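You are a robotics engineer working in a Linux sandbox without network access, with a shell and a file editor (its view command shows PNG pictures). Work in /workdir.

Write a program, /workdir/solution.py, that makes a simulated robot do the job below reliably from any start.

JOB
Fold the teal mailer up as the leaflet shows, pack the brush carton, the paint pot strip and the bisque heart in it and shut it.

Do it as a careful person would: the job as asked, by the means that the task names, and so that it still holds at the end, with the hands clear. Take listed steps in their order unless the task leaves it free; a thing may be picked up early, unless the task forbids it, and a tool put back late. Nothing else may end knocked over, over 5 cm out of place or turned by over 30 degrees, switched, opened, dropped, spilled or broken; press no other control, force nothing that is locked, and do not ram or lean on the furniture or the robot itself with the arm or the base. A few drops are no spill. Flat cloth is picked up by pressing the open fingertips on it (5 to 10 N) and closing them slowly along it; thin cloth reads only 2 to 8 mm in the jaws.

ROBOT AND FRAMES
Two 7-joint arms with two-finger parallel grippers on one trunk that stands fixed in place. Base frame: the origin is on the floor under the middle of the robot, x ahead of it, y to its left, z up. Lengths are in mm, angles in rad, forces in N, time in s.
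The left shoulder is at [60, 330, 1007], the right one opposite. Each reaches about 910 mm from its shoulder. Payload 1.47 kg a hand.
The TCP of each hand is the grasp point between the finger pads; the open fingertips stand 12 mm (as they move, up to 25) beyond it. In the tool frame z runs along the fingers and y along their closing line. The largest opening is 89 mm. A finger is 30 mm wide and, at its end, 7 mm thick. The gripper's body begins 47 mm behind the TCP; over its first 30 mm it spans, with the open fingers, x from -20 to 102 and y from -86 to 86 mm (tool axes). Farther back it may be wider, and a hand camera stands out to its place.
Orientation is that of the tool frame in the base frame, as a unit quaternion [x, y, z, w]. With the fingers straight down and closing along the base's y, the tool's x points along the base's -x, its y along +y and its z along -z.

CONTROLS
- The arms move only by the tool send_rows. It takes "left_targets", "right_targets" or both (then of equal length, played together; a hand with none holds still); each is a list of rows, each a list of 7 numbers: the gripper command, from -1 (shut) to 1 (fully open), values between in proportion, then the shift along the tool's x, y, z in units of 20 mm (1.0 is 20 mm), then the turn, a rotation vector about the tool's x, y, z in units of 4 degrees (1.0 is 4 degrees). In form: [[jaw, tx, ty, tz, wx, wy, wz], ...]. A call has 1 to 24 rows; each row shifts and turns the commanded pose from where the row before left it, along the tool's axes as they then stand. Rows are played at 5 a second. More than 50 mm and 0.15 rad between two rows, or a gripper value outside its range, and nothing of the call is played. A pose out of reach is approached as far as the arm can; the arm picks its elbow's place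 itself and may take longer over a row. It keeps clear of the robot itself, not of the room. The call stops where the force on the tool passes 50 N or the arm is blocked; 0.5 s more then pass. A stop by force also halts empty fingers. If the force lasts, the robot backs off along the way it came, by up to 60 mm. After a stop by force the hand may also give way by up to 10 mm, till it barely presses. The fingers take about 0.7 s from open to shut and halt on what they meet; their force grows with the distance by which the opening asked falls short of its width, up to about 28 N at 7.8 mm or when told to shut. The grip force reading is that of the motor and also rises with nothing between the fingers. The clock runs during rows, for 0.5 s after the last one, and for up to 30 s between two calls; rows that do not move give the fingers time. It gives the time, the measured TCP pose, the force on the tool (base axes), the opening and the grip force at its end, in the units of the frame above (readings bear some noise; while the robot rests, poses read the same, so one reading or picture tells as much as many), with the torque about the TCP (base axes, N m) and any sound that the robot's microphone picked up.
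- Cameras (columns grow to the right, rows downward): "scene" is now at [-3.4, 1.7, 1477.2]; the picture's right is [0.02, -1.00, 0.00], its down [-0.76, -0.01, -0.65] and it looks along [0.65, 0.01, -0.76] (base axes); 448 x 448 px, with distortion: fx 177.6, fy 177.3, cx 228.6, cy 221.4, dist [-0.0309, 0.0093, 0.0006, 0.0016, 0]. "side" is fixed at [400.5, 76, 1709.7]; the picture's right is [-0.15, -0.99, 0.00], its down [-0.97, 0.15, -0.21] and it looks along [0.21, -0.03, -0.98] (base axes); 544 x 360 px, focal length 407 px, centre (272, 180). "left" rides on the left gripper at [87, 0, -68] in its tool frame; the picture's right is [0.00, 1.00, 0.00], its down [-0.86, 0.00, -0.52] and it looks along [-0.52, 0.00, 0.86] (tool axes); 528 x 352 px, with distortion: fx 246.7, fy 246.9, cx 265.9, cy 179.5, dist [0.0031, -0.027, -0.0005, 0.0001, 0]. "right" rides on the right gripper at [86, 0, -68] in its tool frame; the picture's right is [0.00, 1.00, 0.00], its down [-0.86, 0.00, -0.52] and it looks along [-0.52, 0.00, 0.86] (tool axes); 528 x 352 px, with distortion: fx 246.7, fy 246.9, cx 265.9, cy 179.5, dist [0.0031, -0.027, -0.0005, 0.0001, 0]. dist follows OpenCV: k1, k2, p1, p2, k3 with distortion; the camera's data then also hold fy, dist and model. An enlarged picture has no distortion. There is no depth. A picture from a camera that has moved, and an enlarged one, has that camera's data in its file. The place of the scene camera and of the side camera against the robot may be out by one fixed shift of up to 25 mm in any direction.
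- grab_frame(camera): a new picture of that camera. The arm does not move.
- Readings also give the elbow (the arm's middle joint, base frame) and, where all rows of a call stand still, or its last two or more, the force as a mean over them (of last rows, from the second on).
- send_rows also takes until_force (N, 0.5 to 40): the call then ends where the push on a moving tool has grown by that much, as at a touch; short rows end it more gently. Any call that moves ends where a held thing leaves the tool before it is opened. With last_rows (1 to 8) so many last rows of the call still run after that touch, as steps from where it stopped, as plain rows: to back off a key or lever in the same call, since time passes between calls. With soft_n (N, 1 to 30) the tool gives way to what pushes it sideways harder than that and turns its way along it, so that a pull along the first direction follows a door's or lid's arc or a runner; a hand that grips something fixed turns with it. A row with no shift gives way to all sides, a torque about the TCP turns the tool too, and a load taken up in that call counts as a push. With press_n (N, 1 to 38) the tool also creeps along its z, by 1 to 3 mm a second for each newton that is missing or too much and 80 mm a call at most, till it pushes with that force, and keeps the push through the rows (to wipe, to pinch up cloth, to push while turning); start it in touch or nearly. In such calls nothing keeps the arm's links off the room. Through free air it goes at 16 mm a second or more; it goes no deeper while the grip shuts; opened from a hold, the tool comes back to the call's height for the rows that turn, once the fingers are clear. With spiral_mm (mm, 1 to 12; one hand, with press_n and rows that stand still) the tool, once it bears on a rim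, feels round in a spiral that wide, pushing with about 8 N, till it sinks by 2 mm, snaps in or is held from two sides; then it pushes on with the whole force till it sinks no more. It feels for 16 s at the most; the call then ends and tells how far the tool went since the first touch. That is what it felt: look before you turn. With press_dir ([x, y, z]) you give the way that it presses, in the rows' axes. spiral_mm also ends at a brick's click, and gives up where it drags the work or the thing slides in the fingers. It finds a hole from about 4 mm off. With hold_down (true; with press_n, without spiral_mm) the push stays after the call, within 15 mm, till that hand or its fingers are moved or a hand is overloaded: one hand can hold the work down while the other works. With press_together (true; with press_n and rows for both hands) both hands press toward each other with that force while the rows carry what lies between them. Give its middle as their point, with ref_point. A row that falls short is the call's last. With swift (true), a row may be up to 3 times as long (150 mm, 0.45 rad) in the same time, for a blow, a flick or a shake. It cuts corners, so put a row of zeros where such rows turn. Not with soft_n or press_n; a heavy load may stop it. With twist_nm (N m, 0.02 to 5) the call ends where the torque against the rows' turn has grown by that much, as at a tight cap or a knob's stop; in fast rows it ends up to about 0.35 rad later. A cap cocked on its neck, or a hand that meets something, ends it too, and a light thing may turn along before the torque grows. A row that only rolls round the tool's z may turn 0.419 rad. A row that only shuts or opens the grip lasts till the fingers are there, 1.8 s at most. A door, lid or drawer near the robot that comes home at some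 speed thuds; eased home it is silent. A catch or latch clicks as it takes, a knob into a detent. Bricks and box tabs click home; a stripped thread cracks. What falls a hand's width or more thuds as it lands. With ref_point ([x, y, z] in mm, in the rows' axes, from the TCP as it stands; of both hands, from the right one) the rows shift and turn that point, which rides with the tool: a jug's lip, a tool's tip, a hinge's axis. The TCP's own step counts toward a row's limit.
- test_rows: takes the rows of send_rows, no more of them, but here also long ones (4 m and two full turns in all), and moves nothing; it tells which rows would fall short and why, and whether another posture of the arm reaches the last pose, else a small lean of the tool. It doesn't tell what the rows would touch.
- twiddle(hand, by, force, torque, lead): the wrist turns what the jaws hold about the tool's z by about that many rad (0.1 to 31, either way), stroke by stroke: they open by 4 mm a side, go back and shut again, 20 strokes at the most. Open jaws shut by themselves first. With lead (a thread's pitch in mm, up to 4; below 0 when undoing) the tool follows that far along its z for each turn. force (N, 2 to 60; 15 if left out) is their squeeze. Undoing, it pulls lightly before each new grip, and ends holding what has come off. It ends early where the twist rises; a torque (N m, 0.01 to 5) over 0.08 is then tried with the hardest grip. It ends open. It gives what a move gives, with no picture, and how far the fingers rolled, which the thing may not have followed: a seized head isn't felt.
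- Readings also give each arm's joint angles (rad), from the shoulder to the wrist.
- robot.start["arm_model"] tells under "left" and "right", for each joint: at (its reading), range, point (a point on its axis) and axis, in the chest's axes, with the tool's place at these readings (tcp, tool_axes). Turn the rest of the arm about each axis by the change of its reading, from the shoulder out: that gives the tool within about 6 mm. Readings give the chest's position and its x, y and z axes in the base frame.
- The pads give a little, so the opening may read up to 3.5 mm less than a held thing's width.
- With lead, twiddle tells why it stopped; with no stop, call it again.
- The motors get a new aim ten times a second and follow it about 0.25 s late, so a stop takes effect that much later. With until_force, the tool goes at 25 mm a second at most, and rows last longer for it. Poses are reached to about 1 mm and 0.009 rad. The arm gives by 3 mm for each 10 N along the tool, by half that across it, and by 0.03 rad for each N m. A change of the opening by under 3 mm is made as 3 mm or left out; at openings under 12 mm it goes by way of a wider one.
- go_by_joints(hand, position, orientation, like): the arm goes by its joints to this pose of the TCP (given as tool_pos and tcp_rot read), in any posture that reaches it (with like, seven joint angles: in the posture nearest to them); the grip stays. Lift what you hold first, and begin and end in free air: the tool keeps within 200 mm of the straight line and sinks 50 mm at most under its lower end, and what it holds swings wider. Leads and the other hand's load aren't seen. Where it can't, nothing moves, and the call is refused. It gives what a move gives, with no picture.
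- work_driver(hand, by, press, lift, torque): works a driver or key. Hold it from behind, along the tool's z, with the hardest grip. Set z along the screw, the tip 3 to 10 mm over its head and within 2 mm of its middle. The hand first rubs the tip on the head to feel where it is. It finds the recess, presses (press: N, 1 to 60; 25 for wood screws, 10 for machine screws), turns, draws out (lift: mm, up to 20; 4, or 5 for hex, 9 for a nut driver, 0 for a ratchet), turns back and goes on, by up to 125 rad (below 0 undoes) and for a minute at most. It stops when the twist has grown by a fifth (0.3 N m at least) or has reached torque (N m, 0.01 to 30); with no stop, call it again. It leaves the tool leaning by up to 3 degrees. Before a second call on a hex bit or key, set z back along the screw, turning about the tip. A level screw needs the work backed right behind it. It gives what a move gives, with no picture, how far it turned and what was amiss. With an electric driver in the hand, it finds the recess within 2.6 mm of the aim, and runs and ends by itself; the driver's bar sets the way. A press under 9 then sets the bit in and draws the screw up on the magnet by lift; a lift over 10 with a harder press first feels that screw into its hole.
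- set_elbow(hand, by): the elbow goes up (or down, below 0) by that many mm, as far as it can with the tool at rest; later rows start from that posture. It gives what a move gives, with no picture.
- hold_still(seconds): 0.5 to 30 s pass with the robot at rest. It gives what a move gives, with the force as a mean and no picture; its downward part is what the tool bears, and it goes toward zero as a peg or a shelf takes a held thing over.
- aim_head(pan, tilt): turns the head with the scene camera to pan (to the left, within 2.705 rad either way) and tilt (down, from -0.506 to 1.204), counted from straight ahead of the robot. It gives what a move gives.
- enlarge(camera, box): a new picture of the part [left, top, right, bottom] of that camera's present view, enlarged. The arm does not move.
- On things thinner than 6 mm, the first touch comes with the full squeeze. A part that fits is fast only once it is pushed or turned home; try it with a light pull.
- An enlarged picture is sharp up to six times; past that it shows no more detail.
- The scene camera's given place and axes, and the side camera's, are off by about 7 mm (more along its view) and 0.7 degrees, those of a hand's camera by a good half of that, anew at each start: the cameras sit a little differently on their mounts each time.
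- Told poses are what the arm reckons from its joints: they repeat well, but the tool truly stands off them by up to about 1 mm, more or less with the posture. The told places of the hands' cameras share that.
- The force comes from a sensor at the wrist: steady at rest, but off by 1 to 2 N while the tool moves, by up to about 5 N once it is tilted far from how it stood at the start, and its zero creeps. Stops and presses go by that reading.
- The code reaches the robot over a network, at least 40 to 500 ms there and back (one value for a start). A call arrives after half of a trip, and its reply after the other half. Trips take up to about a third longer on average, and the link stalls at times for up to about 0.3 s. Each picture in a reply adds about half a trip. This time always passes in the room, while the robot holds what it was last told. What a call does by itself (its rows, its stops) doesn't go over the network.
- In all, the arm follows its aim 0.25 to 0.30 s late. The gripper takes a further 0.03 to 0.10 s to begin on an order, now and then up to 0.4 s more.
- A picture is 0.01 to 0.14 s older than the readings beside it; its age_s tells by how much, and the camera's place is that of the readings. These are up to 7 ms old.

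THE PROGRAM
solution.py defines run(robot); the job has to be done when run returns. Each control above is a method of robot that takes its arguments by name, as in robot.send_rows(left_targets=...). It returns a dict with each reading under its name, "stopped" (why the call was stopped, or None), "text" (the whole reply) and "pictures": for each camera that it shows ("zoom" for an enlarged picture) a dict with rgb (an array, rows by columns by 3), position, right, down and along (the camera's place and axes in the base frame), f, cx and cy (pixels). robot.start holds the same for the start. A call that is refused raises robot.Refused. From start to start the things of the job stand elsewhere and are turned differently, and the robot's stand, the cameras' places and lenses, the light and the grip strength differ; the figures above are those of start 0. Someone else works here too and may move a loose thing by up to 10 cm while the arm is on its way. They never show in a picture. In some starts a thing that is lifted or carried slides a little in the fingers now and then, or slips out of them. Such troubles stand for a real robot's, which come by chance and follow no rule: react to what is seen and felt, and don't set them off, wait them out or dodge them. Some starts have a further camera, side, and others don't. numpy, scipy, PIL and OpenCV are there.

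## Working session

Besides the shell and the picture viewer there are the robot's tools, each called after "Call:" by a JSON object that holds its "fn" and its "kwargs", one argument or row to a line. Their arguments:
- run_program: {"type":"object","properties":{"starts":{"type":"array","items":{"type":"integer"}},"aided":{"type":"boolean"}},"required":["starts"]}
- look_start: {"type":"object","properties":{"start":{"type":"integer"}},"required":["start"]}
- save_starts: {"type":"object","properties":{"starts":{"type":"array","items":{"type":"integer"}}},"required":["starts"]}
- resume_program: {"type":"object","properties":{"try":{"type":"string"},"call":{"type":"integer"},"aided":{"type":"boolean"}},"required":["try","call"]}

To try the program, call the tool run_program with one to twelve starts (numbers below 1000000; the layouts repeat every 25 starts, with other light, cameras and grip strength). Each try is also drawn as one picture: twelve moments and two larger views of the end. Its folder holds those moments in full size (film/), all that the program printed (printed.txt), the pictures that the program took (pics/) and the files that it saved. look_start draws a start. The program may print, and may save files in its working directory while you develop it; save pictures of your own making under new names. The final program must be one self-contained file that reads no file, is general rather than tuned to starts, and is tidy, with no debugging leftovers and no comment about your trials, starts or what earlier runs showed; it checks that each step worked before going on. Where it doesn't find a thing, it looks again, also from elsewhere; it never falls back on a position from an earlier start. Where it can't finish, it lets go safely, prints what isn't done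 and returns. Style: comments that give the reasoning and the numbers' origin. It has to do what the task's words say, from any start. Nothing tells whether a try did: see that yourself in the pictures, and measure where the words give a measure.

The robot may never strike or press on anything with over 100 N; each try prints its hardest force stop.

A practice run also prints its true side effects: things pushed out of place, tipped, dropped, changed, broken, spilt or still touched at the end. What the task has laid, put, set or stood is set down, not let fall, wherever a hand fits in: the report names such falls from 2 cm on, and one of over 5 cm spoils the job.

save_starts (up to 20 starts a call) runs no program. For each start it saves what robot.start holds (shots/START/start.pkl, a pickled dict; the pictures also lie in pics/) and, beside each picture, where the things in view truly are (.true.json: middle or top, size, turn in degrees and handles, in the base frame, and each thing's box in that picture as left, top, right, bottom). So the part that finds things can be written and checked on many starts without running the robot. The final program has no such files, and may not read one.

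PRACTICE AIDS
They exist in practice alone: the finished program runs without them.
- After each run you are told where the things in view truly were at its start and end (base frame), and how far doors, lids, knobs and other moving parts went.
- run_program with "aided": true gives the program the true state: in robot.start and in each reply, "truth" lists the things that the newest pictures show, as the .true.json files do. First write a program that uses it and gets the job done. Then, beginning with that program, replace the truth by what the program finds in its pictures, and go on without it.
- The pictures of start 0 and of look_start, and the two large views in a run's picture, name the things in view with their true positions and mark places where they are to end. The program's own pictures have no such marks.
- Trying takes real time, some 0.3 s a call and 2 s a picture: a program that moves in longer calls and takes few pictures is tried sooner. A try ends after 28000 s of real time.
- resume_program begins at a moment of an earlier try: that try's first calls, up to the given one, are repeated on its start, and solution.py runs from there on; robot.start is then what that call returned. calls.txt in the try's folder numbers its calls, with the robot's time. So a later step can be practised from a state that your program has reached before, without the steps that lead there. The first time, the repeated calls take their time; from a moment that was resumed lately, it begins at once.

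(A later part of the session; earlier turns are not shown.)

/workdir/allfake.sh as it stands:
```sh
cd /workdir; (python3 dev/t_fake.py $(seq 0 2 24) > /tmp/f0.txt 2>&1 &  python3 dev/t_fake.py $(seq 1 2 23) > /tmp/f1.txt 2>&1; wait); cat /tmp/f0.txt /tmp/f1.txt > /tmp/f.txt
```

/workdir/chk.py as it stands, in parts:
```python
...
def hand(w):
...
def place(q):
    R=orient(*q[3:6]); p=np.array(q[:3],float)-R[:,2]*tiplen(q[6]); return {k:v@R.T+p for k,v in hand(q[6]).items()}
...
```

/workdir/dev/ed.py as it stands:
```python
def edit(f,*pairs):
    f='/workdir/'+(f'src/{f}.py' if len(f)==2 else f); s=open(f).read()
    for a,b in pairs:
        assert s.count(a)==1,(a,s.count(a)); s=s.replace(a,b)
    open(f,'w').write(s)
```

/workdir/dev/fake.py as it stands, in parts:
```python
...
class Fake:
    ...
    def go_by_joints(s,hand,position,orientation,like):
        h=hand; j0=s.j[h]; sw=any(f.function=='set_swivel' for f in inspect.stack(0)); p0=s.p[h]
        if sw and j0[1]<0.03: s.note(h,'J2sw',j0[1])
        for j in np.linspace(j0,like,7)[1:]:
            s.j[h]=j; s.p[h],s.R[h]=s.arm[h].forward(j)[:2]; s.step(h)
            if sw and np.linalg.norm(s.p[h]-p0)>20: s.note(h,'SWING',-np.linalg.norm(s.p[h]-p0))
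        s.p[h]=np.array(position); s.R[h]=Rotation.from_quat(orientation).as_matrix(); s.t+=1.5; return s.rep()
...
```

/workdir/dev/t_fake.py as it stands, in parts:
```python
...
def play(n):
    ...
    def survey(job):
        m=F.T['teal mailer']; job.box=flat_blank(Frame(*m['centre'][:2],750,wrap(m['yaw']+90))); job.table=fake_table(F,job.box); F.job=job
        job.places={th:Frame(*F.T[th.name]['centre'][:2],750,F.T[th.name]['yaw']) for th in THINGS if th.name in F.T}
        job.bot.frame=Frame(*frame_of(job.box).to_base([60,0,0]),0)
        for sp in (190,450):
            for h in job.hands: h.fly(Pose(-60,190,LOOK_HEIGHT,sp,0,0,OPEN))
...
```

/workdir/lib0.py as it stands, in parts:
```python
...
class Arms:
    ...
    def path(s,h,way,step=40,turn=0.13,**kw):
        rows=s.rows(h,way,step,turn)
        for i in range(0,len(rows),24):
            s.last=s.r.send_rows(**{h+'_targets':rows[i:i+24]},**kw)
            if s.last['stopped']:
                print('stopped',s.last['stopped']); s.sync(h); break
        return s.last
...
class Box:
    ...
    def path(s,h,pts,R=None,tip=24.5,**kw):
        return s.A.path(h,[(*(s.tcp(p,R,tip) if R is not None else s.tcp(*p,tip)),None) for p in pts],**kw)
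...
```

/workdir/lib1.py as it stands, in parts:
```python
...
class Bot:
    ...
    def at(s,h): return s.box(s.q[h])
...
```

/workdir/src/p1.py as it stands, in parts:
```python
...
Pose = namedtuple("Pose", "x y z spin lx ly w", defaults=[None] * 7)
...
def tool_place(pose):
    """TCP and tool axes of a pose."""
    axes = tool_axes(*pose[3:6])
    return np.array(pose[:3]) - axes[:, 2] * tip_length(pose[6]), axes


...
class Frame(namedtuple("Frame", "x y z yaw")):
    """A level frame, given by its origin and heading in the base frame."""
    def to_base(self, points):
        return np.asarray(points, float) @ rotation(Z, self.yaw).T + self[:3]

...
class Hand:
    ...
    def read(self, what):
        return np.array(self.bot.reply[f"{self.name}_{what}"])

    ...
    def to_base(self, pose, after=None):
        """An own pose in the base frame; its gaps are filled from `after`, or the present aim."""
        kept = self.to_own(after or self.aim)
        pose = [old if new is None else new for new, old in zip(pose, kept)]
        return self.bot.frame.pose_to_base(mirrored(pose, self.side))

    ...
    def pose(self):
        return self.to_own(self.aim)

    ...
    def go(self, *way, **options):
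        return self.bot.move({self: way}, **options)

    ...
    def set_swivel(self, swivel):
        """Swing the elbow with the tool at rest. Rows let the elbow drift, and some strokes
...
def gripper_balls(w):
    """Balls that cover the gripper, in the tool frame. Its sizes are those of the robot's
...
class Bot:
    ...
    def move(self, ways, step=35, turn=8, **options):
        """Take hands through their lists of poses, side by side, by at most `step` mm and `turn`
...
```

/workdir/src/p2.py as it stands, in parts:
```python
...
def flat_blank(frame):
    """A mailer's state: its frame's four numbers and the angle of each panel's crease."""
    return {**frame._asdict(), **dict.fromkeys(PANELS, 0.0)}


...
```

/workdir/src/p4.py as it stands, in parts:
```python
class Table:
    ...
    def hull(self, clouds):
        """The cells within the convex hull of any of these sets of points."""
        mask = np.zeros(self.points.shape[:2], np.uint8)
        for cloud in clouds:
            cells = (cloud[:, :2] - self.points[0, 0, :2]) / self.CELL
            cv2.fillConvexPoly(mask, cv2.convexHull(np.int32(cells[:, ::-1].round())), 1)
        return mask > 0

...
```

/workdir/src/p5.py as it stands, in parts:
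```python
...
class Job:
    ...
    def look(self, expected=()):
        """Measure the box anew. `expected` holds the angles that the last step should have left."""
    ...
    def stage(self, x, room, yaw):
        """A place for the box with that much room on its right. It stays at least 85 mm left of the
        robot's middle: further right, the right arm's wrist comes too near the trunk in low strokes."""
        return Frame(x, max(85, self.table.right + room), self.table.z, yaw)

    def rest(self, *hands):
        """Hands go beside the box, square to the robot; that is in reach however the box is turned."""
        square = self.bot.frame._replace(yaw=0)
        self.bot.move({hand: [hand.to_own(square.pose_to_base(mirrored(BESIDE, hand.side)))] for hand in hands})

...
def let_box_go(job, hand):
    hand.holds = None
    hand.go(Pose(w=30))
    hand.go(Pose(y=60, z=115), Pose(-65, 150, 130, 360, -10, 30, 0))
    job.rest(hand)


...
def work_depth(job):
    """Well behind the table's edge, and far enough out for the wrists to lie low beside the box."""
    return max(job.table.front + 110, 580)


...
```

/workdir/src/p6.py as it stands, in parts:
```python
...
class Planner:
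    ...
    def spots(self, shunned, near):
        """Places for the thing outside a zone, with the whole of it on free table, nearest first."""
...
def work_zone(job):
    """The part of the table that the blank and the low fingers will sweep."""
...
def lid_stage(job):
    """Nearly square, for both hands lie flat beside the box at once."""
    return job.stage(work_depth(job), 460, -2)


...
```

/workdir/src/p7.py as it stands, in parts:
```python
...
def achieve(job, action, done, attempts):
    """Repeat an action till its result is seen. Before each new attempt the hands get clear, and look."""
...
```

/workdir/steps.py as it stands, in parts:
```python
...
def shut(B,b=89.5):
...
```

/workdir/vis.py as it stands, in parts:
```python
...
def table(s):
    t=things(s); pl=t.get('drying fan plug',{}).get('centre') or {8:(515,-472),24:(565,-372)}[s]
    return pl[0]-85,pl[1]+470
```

```bash
cd /workdir; python3 - <<'E'
import sys; sys.path.insert(0,'/workdir/dev')
from ed import edit
edit('p5',('''    if hand is job.left:
        hand.set_swivel(70)  # its elbow comes up a long way in the next move
''',''),("max(job.table.front + 110, 580)","max(job.table.front + 110, 570)"),("(455, -24)","(460, -26)"))
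edit('p7',("    left.set_swivel(70)\n    job.bot.move({left: [Pose(-60","    left.set_swivel(35)\n    job.bot.move({left: [Pose(-60"))
edit('p6',('''# Clearances to plan with. The gripper's balls and the obstacles both err on the large side by
# 10 mm or more, so the second is still clear.
MARGINS = (4, -12)
''','''# The outline of a tall thing takes in its foot and some shadow, and the balls round a finger are
# generous. So if there is no other way, the planner lets them overlap by this much.
SLACK = 16
'''),
('''        self.obstacles = cKDTree(np.vstack([self.table.obstacles, card[card[:, 2] > self.table.z + 10], *self.others]))

    def room(self, hand, pose):
        tcp, axes = tool_place(hand.to_base(pose))
        balls = gripper_balls(pose.w)
        return (self.obstacles.query(balls[:, :3] @ axes.T + tcp)[0] - balls[:, 3]).min()
''','''        self.card = cKDTree(card[card[:, 2] > self.table.z + 10])
        self.rest = cKDTree(np.vstack([self.table.obstacles, *self.others]))
        self.slack = 0

    def first(self, *makers):
        """The first plan that one of the makers comes up with, without slack if it can."""
        for self.slack, make in itertools.product((0, SLACK), makers):
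            plan = make()
            if plan:
                return plan
        return None

    def room(self, hand, pose):
        """The gripper's clearance, less the 4 mm by which things may be off."""
        tcp, axes = tool_place(hand.to_base(pose))
        balls = gripper_balls(pose.w)
        middles = balls[:, :3] @ axes.T + tcp
        return (np.minimum(self.card.query(middles)[0], self.rest.query(middles)[0] + self.slack) - balls[:, 3]).min() - 4
'''),
("def can_hold(self, hand, pose, margin):","def can_hold(self, hand, pose):"),("self.room(hand, wide) > margin","self.room(hand, wide) > 0"),
("def route(self, hand, grip, start, end, margin):","def route(self, hand, grip, start, end):"),("rooms.min() > margin","rooms.min() > 0"),("(0, 40, -40, 80, -80)","(0, 40, -40, 80, -80, 120, -120)"),
("def holds(self, place, turns, leans, margin):","def holds(self, place, turns=(90, 270), leans=(PACK_LEAN,)):"),
("if self.can_hold(hand, pose, margin):","if self.can_hold(hand, pose):"),
("def to_box(self, place, margin):","def to_box(self, place):"),("self.holds(place, (90, 270), [PACK_LEAN], margin)","self.holds(place)"),
("start, gate, margin)","start, gate)"),
("def to_table(self, place, spots, margin, suits=lambda goal: True):","def to_table(self, place, spots, suits):"),
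("(0, -12, 12, -24, 24), margin))","(0, -12, 12, -24, 24)))"),("holds[:12]","holds[:16]"),
("self.can_hold(hand, end, margin)","self.can_hold(hand, end)"),("self.route(hand, grip, start, end, margin)","self.route(hand, grip, start, end)"),
('''def roomiest(make_plan):
    return next(filter(None, map(make_plan, MARGINS)), None)


''',''),
('''            plan = roomiest(partial(planner.to_table, place, planner.spots(work_zone(job), place[:3])))
''','''            to_spot = partial(planner.to_table, place, planner.spots(work_zone(job), place[:3]))
            # Best so that it can be taken from there with the grip for packing.
            plan = planner.first(partial(to_spot, lambda goal: any(planner.holds(goal))), partial(to_spot, bool))
'''),
("roomiest(partial(planner.to_box, place))","planner.first(partial(planner.to_box, place))"),
("roomiest(lambda margin: planner.to_table(place, spots, margin, partial(planner.to_box, margin=margin)))","planner.first(partial(planner.to_table, place, spots, planner.to_box))"),
('''    """Nearly square, for both hands lie flat beside the box at once."""
    return job.stage(work_depth(job), 460, -2)''','''    """Where the box is packed and shut: with room to carry things past the wings on either side,
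    and facing the robot, for both hands lie flat beside it at once."""
    x, y = work_depth(job), job.table.right + 410
    return Frame(x, y, job.table.z, np.degrees(np.arctan2(y - 170, x)))'''),
('''    zone = job.table.hull(''','''    boxes += [{**flat_blank(lid_stage(job)), **dict.fromkeys(("back", "left wall", "right wall"), 90)}]
    zone = job.table.hull('''))
edit('p7',("        if not achieve(job","        if not achieve(job"))
E
sed -i 's/for sp in (190,450):/for sp in (450,):/' dev/t_fake.py; sed -i "s/if sw and np.linalg.norm(s.p\[h\]-p0)>20/if sw and np.linalg.norm(s.p[h]-p0)>30/" dev/fake.py
export OMP_NUM_THREADS=1 OPENBLAS_NUM_THREADS=1; time bash allfake.sh; cut -c1-700 /tmp/f.txt
```

```text
0 E480.0 yc98.0 t=655 cpu=14 carton:r180/24>(76,-290) strip:l90/12>(316,214) carton:r90/12>box strip:l90/12>box heart:r0/12>box 
      pinch_wing:42 r:POST=18 r:ARMPOST=19 | fold_lid_flaps:83 r:POST=25
2 E480.0 yc98.0 t=677 cpu=15 strip:l270/-12>(316,262) heart:r0/0>(52,-266) carton:r180/-12>(76,-146) carton:l90/12>box strip:l90/12>box heart:r0/12>box 
      fetch:184 l:J7=0.16 | fetch:185 l:J7=0.16 | pinch_wing:42 r:POST=18 r:ARMPOST=19 | fold_lid_flaps:83 r:POST=25
4 E430.0 yc98.0 t=673 cpu=15 strip:l0/0>(342,238) carton:r270/12>box strip:l0/0>(126,214) strip:l90/12>box heart:r0/12>box 
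      take_box:310 l:J2sw=-0.43 l:SWING=-104 | pinch_wing:42 r:ARMPOST=20 | shut_lid:135 l:J1=0.03
6 E430.0 yc98.0 t=662 cpu=14 strip:l0/0>(342,238) carton:r0/0>(102,-146) carton:r90/12>box strip:l90/12>box heart:r90/12>box 
      drag_by_notches:147 r:J7=0.12 | drag_by_notches:149 r:J7=0.16 | take_box:310 l:J2sw=-0.43 l:SWING=-104 | fetch:184 l:J7=0.16 | fetch:185 l:J7=0.16 | pinch_wing:42 r:ARMPOST=20 | shut_lid:135 l:J1=0.03
8 E430 yc-2 t=630 cpu=13 strip:l0/0>(342,266) carton:r90/12>box strip:l270/12>box heart:r0/12>box 
      put_down:219 l:J4straight=0.62 | fold_front_ear:370 r:J2=0.18 | fold_front_ear:371 r:J2=0.19 | fold_side_wall:422 r:NEAR=255 | fold_side_wall:424 r:NEAR=264 | fetch:185 r:LEAF=4 | fetch:199 r:LEAF=2 | fetch:200 r:LEAF=1 | fetch:205 r:LEAF=1 | fetch:209 r:LEAF=1 | fetch:210 r:ITEMbi=11 | pinch_wing:42 r:POST=0 | pinch_wing:43 r:POST=17
10 E430.0 yc-2.0 t=635 cpu=12 strip:l0/-12>(342,242) carton:r270/12>box strip:l270/12>box heart:r0/12>box 
      drag_by_notches:147 l:J7=0.15 | drag_by_notches:149 l:J7=0.19 | fold_front_ear:370 r:J2=0.18 | fold_front_ear:371 r:J2=0.19 | fold_side_wall:422 r:NEAR=255 | fold_side_wall:424 r:NEAR=264 | pinch_wing:42 r:POST=0 | pinch_wing:43 r:POST=17
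12 E430.0 yc48.0 t=636 cpu=11 strip:l0/0>(342,240) carton:r90/12>box strip:l270/12>box heart:r0/12>box 
      fold_front_ear:370 r:J2=0.17 | fold_front_ear:371 r:J2=0.19 | fold_side_wall:422 r:NEAR=269 | fetch:185 r:J7=0.19 | fetch:199 r:J7=0.19 | fetch:200 r:J7=0.18 | fetch:205 r:J7=0.18 | fetch:209 r:J7=0.18 | pinch_wing:42 r:POST=10 | pinch_wing:43 r:POST=23 | fold_lid_flaps:83 r:POST=25
14 E430.0 yc48.0 t=650 cpu=12 strip:l0/0>(342,264) carton:r90/12>box strip:l90/12>box heart:r0/12>box 
      fold_front_ear:370 r:J2=0.17 | fold_front_ear:371 r:J2=0.18 | fold_side_wall:422 r:NEAR=269 | fetch:210 r:ITEMbi=11 l:BOX=4 | pinch_wing:42 r:POST=10 | pinch_wing:43 r:POST=23 | fold_lid_flaps:83 r:POST=25
16 E430.0 yc148.0 t=669 cpu=14 heart:r0/0>(78,-292) carton:r270/12>box strip:l0/0>(102,212) strip:l270/12>box heart:r0/12>box 
      lift_front_wall:268 l:J7=0.19 | take_box:310 l:J2sw=-0.43 l:SWING=-105 | fold_side_wall:422 l:J7=0.14 | fold_side_wall:424 l:J7=0.16 | fetch:200 r:LEAF=10 | fetch:205 r:LEAF=13 | fetch:209 r:LEAF=13 | fetch:210 r:LEAF=12 | pinch_wing:42 r:ARMPOST=16
18 E430.0 yc-52.0 t=651 cpu=15 strip:l90/-12>(366,268) carton:r90/12>box strip:l270/12>box heart:r0/12>box 
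      fold_front_ear:370 r:J2=0.18 | fold_front_ear:371 r:J2=0.19 | fold_side_wall:422 r:NEAR=255 | fold_side_wall:424 r:NEAR=264 | fetch:210 r:ITEMbi=11 | pinch_wing:42 r:POST=0 l:UNREACH=-58 l:J4straight=0.50 | pinch_wing:43 r:POST=17 | crease_flap:58 l:J4straight=0.54 | shut_lid:124 l:J4straight=0.50 l:UNREACH=-113 | shut_lid:128 l:UNREACH=-605 l:J4straight=0.50 l:J2=0.02 l:J6=0.02 l:J5=0.06 l:J7=0.02 l:J3=0.02 l:NEAR=140 l:J4=0.02 | shut_lid:129 l:UNREACH=-545 l:J2=0.02 l:J3=0.02 l:J4=0.02 l:J7=0.02 l:NEAR=140 | shut_lid:130 l:UNREACH=-485 l:J2=0.02 l:J3=0.02 l:J7=0.02 l:NEAR=220 l:J4straight=0.65 | shut_lid:131 l:UNREACH=-58 l:J3=0.02 l:J7=0.02 | shut_lid:133 l:UNREACH=-57 l:J3=0.02 l:J
20 E480.0 yc98.0 t=670 cpu=14 carton:r0/0>(76,-146) carton:r270/12>box strip:l0/-12>(100,214) strip:l90/12>box heart:r180/12>box 
      pinch_wing:42 r:POST=18 r:ARMPOST=19 | fold_lid_flaps:83 r:POST=25
22 E430.0 yc148.0 t=676 cpu=14 strip:l0/0>(342,236) carton:r270/12>box strip:l270/12>box heart:r270/12>box 
      drag_by_pressing:172 r:J7=0.08 | drag_by_pressing:174 r:J7=0.08 | drag_by_pressing:175 r:J7=0.10 | lift_front_wall:268 l:J7=0.19 | take_box:310 l:J2sw=-0.43 l:SWING=-105 | fold_side_wall:422 l:J7=0.14 | fold_side_wall:424 l:J7=0.16 | fetch:210 r:BOX=6 | fetch:184 l:J7=0.16 | fetch:185 l:J7=0.16 | pinch_wing:42 r:ARMPOST=16
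24 E480 yc98 t=641 cpu=12 carton:r270/12>box strip:l0/24>(100,214) strip:l90/12>box heart:r270/12>box 
      fetch:185 r:POST=18 l:BOX=1 | fetch:199 r:POST=24 l:BOX=3 | fetch:210 r:POST=24 l:BOX=9 | fetch:200 l:BOX=5 | fetch:205 l:BOX=11 | fetch:209 l:BOX=9 | pinch_wing:42 r:POST=18 r:ARMPOST=19 | fold_lid_flaps:83 r:POST=25
1 E430.0 yc-2.0 t=656 cpu=13 carton:r0/0>(246,-238) carton:r90/12>box strip:l180/12>(150,218) strip:l270/12>box heart:r0/12>box 
      fold_front_ear:370 r:J2=0.18 | fold_front_ear:371 r:J2=0.19 | fold_side_wall:422 r:NEAR=255 | fold_side_wall:424 r:NEAR=264 | pinch_wing:42 r:POST=0 | pinch_wing:43 r:POST=17
3 E430.0 yc148.0 t=627 cpu=13 strip:l0/0>(342,236) carton:r270/12>box strip:l90/12>box heart:r315/12>box 
      lift_front_wall:268 l:J7=0.19 | take_box:310 l:J2sw=-0.43 l:SWING=-105 | fold_side_wall:422 l:J7=0.14 | fold_side_wall:424 l:J7=0.16 | fetch:184 l:J7=0.16 | fetch:185 l:J7=0.16 | pinch_wing:42 r:ARMPOST=16
5 E430.0 yc-2.0 t=640 cpu=13 strip:l0/-12>(342,242) carton:r270/12>box strip:l90/12>box heart:r180/12>box 
      fold_front_ear:370 r:J2=0.18 | fold_front_ear:371 r:J2=0.19 | fold_side_wall:422 r:NEAR=255 | fold_side_wall:424 r:NEAR=264 | fetch:210 l:BOX=3 | pinch_wing:42 r:POST=0 | pinch_wing:43 r:POST=17
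7 E480.0 yc98.0 t=684 cpu=17 strip:l90/-12>(316,214) carton:r0/0>(76,-146) carton:l90/12>box strip:l270/12>box heart:r270/-24>(76,-146) heart:r90/12>box 
      fetch:184 l:J7=0.18 | fetch:185 l:J7=0.18 | pinch_wing:42 r:POST=18 r:ARMPOST=19 | fold_lid_flaps:83 r:POST=25
9 E430.0 yc-2.0 t=685 cpu=15 strip:l0/12>(342,242) carton:r90/12>box strip:l0/12>(150,218) strip:l270/12>box heart:r0/12>box 
      fetch:184 l:J7=0.16 | fetch:185 l:J7=0.16 | fold_front_ear:370 r:J2=0.18 | fold_front_ear:371 r:J2=0.19 | fold_side_wall:422 r:NEAR=255 | fold_side_wall:424 r:NEAR=264 | pinch_wing:42 r:POST=0 | pinch_wing:43 r:POST=17
11 E430.0 yc48.0 t=625 cpu=12 strip:l0/0>(342,240) carton:r90/12>box strip:l270/12>box heart:r90/12>box 
      fold_front_ear:370 r:J2=0.18 | fold_front_ear:371 r:J2=0.19 | fold_side_wall:422 r:NEAR=269 | pinch_wing:42 r:POST=10 | pinch_wing:43 r:POST=23 | fold_lid_flaps:83 r:POST=25
13 E430.0 yc48.0 t=669 cpu=13 strip:l0/0>(342,240) carton:r90/12>box strip:l0/0>(150,216) strip:l270/12>box heart:r180/12>box 
      take_box:310 l:J2sw=0.03 | fold_front_ear:370 r:J2=0.18 | fold_front_ear:371 r:J2=0.19 | fold_side_wall:422 r:NEAR=269 | fetch:210 r:ITEMbi=11 | pinch_wing:42 r:POST=10 | pinch_wing:43 r:POST=23 | fold_lid_flaps:83 r:POST=25
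15 E430.0 yc98.0 t=633 cpu=11 strip:l0/0>(342,238) carton:r90/12>box strip:l270/12>box heart:r180/12>box 
      take_box:310 l:J2sw=-0.43 l:SWING=-104 | fetch:184 l:J7=0.16 | fetch:185 l:J7=0.16 | pinch_wing:42 r:ARMPOST=20 | shut_lid:135 l:J1=0.03
17 E430.0 yc98.0 t=631 cpu=12 strip:l0/0>(342,238) carton:r270/12>box strip:l90/12>box heart:r180/12>box 
      drag_by_notches:147 r:J7=0.06 | drag_by_notches:149 r:J7=0.11 | take_box:310 l:J2sw=-0.43 l:SWING=-104 | fetch:184 l:J7=0.16 | fetch:185 l:J7=0.16 | pinch_wing:42 r:ARMPOST=20 | shut_lid:135 l:J1=0.03
19 E480.0 yc-2.0 t=653 cpu=15 strip:l270/-12>(316,266) carton:r90/12>box strip:l90/12>box heart:r0/24>(52,-142) heart:r0/12>box 
      fold_front_ear:370 r:J2=0.20 | pinch_wing:42 r:POST=0 | pinch_wing:43 r:POST=17 | shut_lid:124 l:UNREACH=-11 l:J4straight=0.50 | shut_lid:128 l:UNREACH=-80 l:J4straight=0.50
21 E430.0 yc48.0 t=671 cpu=15 carton:r270/-24>(78,-144) carton:r90/12>box strip:l0/0>(150,216) strip:l270/12>box heart:r0/12>box 
      fold_front_ear:370 r:J2=0.17 | fold_front_ear:371 r:J2=0.18 | fold_side_wall:422 r:NEAR=269 | fetch:200 r:ARMPOST=14 | fetch:205 r:ARMPOST=14 | fetch:209 r:ARMPOST=22 | fetch:210 r:ITEMbi=11 | pinch_wing:42 r:POST=10 | pinch_wing:43 r:POST=23 | fold_lid_flaps:83 r:POST=25
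23 E430.0 yc-2.0 t=641 cpu=14 strip:l0/0>(342,266) carton:r90/12>box strip:l90/12>box heart:r45/12>box 
      put_down:219 l:J4straight=0.65 | fold_front_ear:370 r:J2=0.18 | fold_front_ear:371 r:J2=0.19 | fold_side_wall:422 r:NEAR=255 | fold_side_wall:424 r:NEAR=264 | fetch:210 l:BOX=7 | pinch_wing:42 r:POST=0 | pinch_wing:43 r:POST=17
real	2m55.804s
user	5m31.746s
sys	0m1.503s
```

```bash
cd /workdir; python3 - <<'E'
import sys; sys.path.insert(0,'/workdir/dev')
from ed import edit
edit('p5',('''        job.rest(hand)
        let_box_go(job, hand.other)
        job.look()
''','''        job.rest(hand)
        let_box_go(job, hand.other)
        job.look()
    if hand is job.left:  # this turn alone brings its elbow up a long way
        hand.go(Pose(-30, 170, 115, 400, 0, 27))
        hand.set_swivel(50)
'''),
('''        hand.set_swivel(50 if hand is job.left else 30)
''','''        hand.set_swivel(30)
        hand.go(LOW._replace(y=170, z=100))
        hand.set_swivel(60)
'''))
edit('p6',('''    """Where the box is packed and shut: with room to carry things past the wings on either side,
    and facing the robot, for both hands lie flat beside it at once."""
    x, y = work_depth(job), job.table.right + 410
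    return Frame(x, y, job.table.z, np.degrees(np.arctan2(y - 170, x)))''','''    """Where the box is packed and shut. It stands square, for both hands lie flat beside it at once."""
    return job.stage(work_depth(job), 440, 0)'''),
('''    boxes += [{**flat_blank(lid_stage(job)), **dict.fromkeys(("back", "left wall", "right wall"), 90)}]
''',''),
('''        """The roomiest of some straight or bowed lines between two poses that keeps over the table, or None."""
        shares, spins = np.linspace(0, 1, 13), np.linspace(start.spin, end.spin, 13)
''','''        """The roomiest of some ways between two poses that keep over the table, or None.
        They are straight or bowed, and the hand turns all along, or early or late."""
        shares = np.linspace(0, 1, 17)
'''),
('''        for bow in (0, 40, -40, 80, -80, 120, -120):
            points = np.linspace(start[:3], end[:3], 13) + np.outer(bow * np.sin(np.pi * shares), aside) + CARRY * Z
''','''        for bow, turning in itertools.product((0, 40, -40, 80, -80, 120, -120), ((0, 1), (0, 0.3), (0.75, 1))):
            points = np.linspace(start[:3], end[:3], 17) + np.outer(bow * np.sin(np.pi * shares), aside) + CARRY * Z
            if not self.table.at(self.table.free, points * (1, hand.side, 1)).all():
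                continue
            spins = np.interp(shares, turning, (start.spin, end.spin))
'''),
('''            under = np.array([hand.to_base(pose)[:3] for pose in way])
            if rooms.min() > 0 and self.table.at(self.table.free, under).all():
''','''            if rooms.min() > 0:
'''),("way[3::3]","way[4::4]"),
("        balls = gripper_balls(pose.w)\n        middles","        balls = gripper_balls(round(pose.w))\n        middles"))
edit('p1',("def gripper_balls(w):","@cache\ndef gripper_balls(w):"),("from functools import partial","from functools import cache, partial"))
E
python3 - <<'E'
import sys; sys.path.insert(0,'/workdir')
import chk,numpy as np
for p in '1': exec(open(f'/workdir/src/p{p}.py').read())
for w in (0,45,88.8):
    B=gripper_balls(w)
    for k,P in chk.hand(w).items():
        d=(np.linalg.norm(P[:,None]-B[None,:,:3],axis=2)-B[:,3]).min(1); i=d.argmax(); print(w,k,round(d.max(),1),P[i].round())
E
sed -n 1,30p chk.py | cut -c1-200
```

```text
0 pad -3.8 [-15.   0.  24.]
0 back -3.0 [-15.  18. -23.]
0 link 1.0 [-15.  10. -49.]
0 body 10.4 [ -37.  -56. -133.]
0 cam 8.7 [ 100.  -10. -150.]
0 wrist 7.0 [  46.    0. -290.]
45 pad -3.8 [-15.  22.  23.]
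45 back -3.0 [-15.  41. -24.]
45 link -2.7 [-15.  36. -40.]
45 body 10.4 [ -37.  -56. -133.]
45 cam 8.7 [ 100.  -10. -150.]
45 wrist 7.0 [  46.    0. -290.]
88.8 pad -3.9 [-15.  44.   2.]
88.8 back -3.0 [-15.  63. -35.]
88.8 link 6.1 [ -8.  67. -85.]
88.8 body 10.4 [ -37.  -56. -133.]
88.8 cam 8.7 [ 100.  -10. -150.]
88.8 wrist 7.0 [  46.    0. -290.]
"""dev: clearances of the hands against the blank, table and each other; reach by IK"""
import numpy as np,pickle
from model import *
from lib1 import orient,tiplen,rz
def _box(x,y,z,d=4):
    g=[np.linspace(a,b,max(2,int(abs(b-a)/d)+1)) for a,b in(x,y,z)]
    P=np.stack(np.meshgrid(*g,indexing='ij'),-1); m=np.zeros(P.shape[:3],bool)
    m[[0,-1]]=m[:,[0,-1]]=m[:,:,[0,-1]]=True; return P[m]
def _seg(a,b,hw,t):
    out=[]
    for k in np.linspace(0,1,10):
        c=np.array(a)*(1-k)+np.array(b)*k
        out+=[(x,c[0]+dy,c[1]+dz) for x in(-hw,hw) for dy,dz in((t,0),(-t,0),(0,t),(0,-t))]
    return np.array(out)
_c={}
def hand(w):
    w=round(w)
    if w in _c: return _c[w]
    L=tiplen(w); h=w/2; P={}
    mir=lambda p:np.vstack([p,p*[1,-1,1]])
    P['pad']=mir(_box((-15,15),(h,h+7),(L-47,L),2.4))
    P['back']=mir(np.vstack([_box((-10,10),(h+7,h+15),(L-47,L-9.5)),_box((-15,15),(h+5,h+18.5),(L-60,L-47))]))
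    a=(h+11.5,L-53); k=(h+26+23*(w/89)*0+21,L-76-0*w)
    o=(59+27*np.sin(np.pi/2*w/89)**0.9,L-78+(w/89)*-8)
    P['link']=mir(np.vstack([_seg(a,(o[0]-6,o[1]),8,6),_seg((o[0]-6,o[1]),(40,-88),8,6),_seg(a,(20,-75),15,5)]))
    P['body']=np.vstack([_box((-26,26),(-54,54),(-90,-58.5),6),_box((-37,37),(-56,56),(-150,-90),8)])
    P['cam']=np.vstack([_box((72,102),(-17,17),(-83,-53),6),_box((88,130),(-17,17),(-126,-80),8),_box((37,100),(-10,10),(-150,-125),8)])
    t=np.linspace(0,2*np.pi,20); P['wrist']=np.array([(46*np.cos(u),46*np.sin(u),z) for u in t for z in range(-290,-149,14)])
    _c[w]=P; return P
def place(q):
```

```bash
cd /workdir; python3 - <<'E'
import sys; sys.path.insert(0,'/workdir/dev')
from ed import edit
edit('p1',("[(0, y, z, 44) for y in (-18, 18) for z in range(-95, -160, -25)]","[(0, y, z, 46) for y in (-26, 26) for z in range(-95, -160, -25)]"),("range(-175, -260, -25)","range(-175, -280, -25)"),("(68, 0, -135, 28)","(72, 0, -135, 32)"),("(0, s * knuckle, -58, 22)","(0, s * knuckle, -62, 24)"))
E
export OMP_NUM_THREADS=1 OPENBLAS_NUM_THREADS=1; time bash allfake.sh; sed -e 's/| fetch:[0-9]* l:J7=0.1[5-9] //g' /tmp/f.txt | cut -c1-600
```

```text
Still running in the background as job /tmp/bash_jobs.1000/0628beb5c613 (pid 7203).
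```

```bash
cat /tmp/f0.txt /tmp/f1.txt | cut -c1-500; ps aux | grep t_fake | head
```

```text
1 E430.0 yc-2.0 t=679 cpu=13 carton:r0/0>(246,-238) carton:r90/12>box strip:l180/12>(126,266) strip:l270/12>box heart:r0/12>box 
      take_box:311 l:J2sw=-0.53 l:SWING=-140 | come_low:366 r:NEAR=254 | fold_side_wall:427 r:NEAR=255 | fold_side_wall:429 r:NEAR=264 | shut_lid:128 l:J7=0.10
3 E430.0 yc148.0 t=637 cpu=11 strip:l0/0>(342,236) carton:r270/12>box strip:l90/12>box heart:r315/12>box 
      lift_front_wall:268 l:J7=0.19 | take_box:311 l:J2sw=-0.43 l:SWING=-114 | fold_side_wall:427 l:J7=0.16 | fold_side_wall:429 l:J7=0.18 | fetch:187 l:J7=0.16 | fetch:188 l:J7=0.16 | fetch:213 l:J7=0.20 | look_in_box:274 r:J4straight=0.63
5 E430.0 yc-2.0 t=697 cpu=13 strip:l0/-12>(342,242) carton:r90/12>box strip:l0/-12>(126,266) strip:l90/12>box heart:r180/12>box 
      take_box:311 l:J2sw=-0.53 l:SWING=-140 | come_low:366 r:NEAR=254 | fold_side_wall:427 r:NEAR=255 | fold_side_wall:429 r:NEAR=264 | fetch:213 r:LEAF=-7 | shut_lid:128 l:J7=0.10
7 E480.0 yc98.0 t=709 cpu=14 strip:l90/-12>(316,214) carton:r90/12>box strip:l90/-12>(76,238) strip:l270/12>box heart:r270/-24>(76,-122) heart:r90/12>box 
      take_box:311 l:J2sw=-0.37 l:SWING=-114 | shut_lid:135 l:J1=0.02
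9 E430.0 yc-2.0 t=703 cpu=13 strip:l0/12>(342,242) carton:r90/12>box strip:l180/-12>(126,266) strip:l270/12>box heart:r0/12>box 
      fetch:187 l:J7=0.16 | fetch:188 l:J7=0.16 | take_box:311 l:J2sw=-0.53 l:SWING=-140 | come_low:366 r:NEAR=254 | fold_side_wall:427 r:NEAR=255 | fold_side_wall:429 r:NEAR=265 | shut_lid:128 l:J7=0.10
11 E430.0 yc48.0 t=643 cpu=11 strip:l0/0>(342,240) carton:r90/12>box strip:l270/12>box heart:r90/12>box 
      take_box:311 l:J2sw=-0.53 l:SWING=-140 | fold_side_wall:427 r:NEAR=269 | shut_lid:135 l:J1=0.15
13 E430.0 yc48.0 t=687 cpu=14 strip:l0/0>(342,240) carton:r90/12>box strip:l0/0>(126,240) strip:l270/12>box heart:r180/12>box 
      take_box:311 l:J2sw=-0.53 l:SWING=-140 | fold_side_wall:427 r:NEAR=269 | shut_lid:135 l:J1=0.15
15 E430.0 yc98.0 t=644 cpu=12 strip:l0/0>(342,238) carton:r90/12>box strip:l270/12>box heart:r180/12>box 
      take_box:311 l:J2sw=-0.51 l:SWING=-130 | fetch:187 l:J7=0.16 | fetch:188 l:J7=0.16 | shut_lid:135 l:J1=0.02
17 E430.0 yc98.0 t=651 cpu=13 strip:l0/0>(342,238) carton:r90/12>box strip:l90/12>box heart:r180/12>box 
      drag_by_notches:147 r:J7=0.06 | drag_by_notches:149 r:J7=0.11 | take_box:311 l:J2sw=-0.50 l:SWING=-129 | fetch:187 l:J7=0.16 | fetch:188 l:J7=0.16 | shut_lid:135 l:J1=0.02
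19 E480.0 yc-2.0 t=698 cpu=16 strip:l270/-12>(316,266) carton:r90/12>box strip:l90/12>(76,266) strip:l90/12>box heart:r0/24>(76,-94) heart:r0/12>box 
      take_box:311 l:J2sw=-0.39 l:SWING=-123 | withdraw:176 l:J7=0.08 | shut_lid:128 l:J7=0.14
21 E430.0 yc48.0 t=693 cpu=15 carton:r270/-24>(126,-120) carton:r90/12>box strip:l0/0>(126,240) strip:l270/12>box heart:r0/12>box 
      take_box:311 l:J2sw=-0.53 l:SWING=-140 | fold_side_wall:427 r:NEAR=269 | fetch:203 r:ARMPOST=14 | fetch:208 r:ARMPOST=14 | fetch:212 r:ARMPOST=22 | fetch:213 r:ITEMbi=11 | shut_lid:135 l:J1=0.15
23 E430.0 yc-2.0 t=685 cpu=15 strip:l0/0>(342,266) carton:r90/12>box strip:l0/0>(126,266) strip:l90/12>box heart:r45/12>box 
      put_down:222 l:J4straight=0.65 | take_box:311 l:J2sw=-0.53 l:SWING=-140 | come_low:366 r:NEAR=254 | fold_side_wall:427 r:NEAR=255 | fold_side_wall:429 r:NEAR=264 | fetch:188 l:J4straight=0.64 | shut_lid:128 l:J7=0.10
agent     7331  0.0  0.0   4320  2668 ?        S    20:33   0:00 grep t_fake
```

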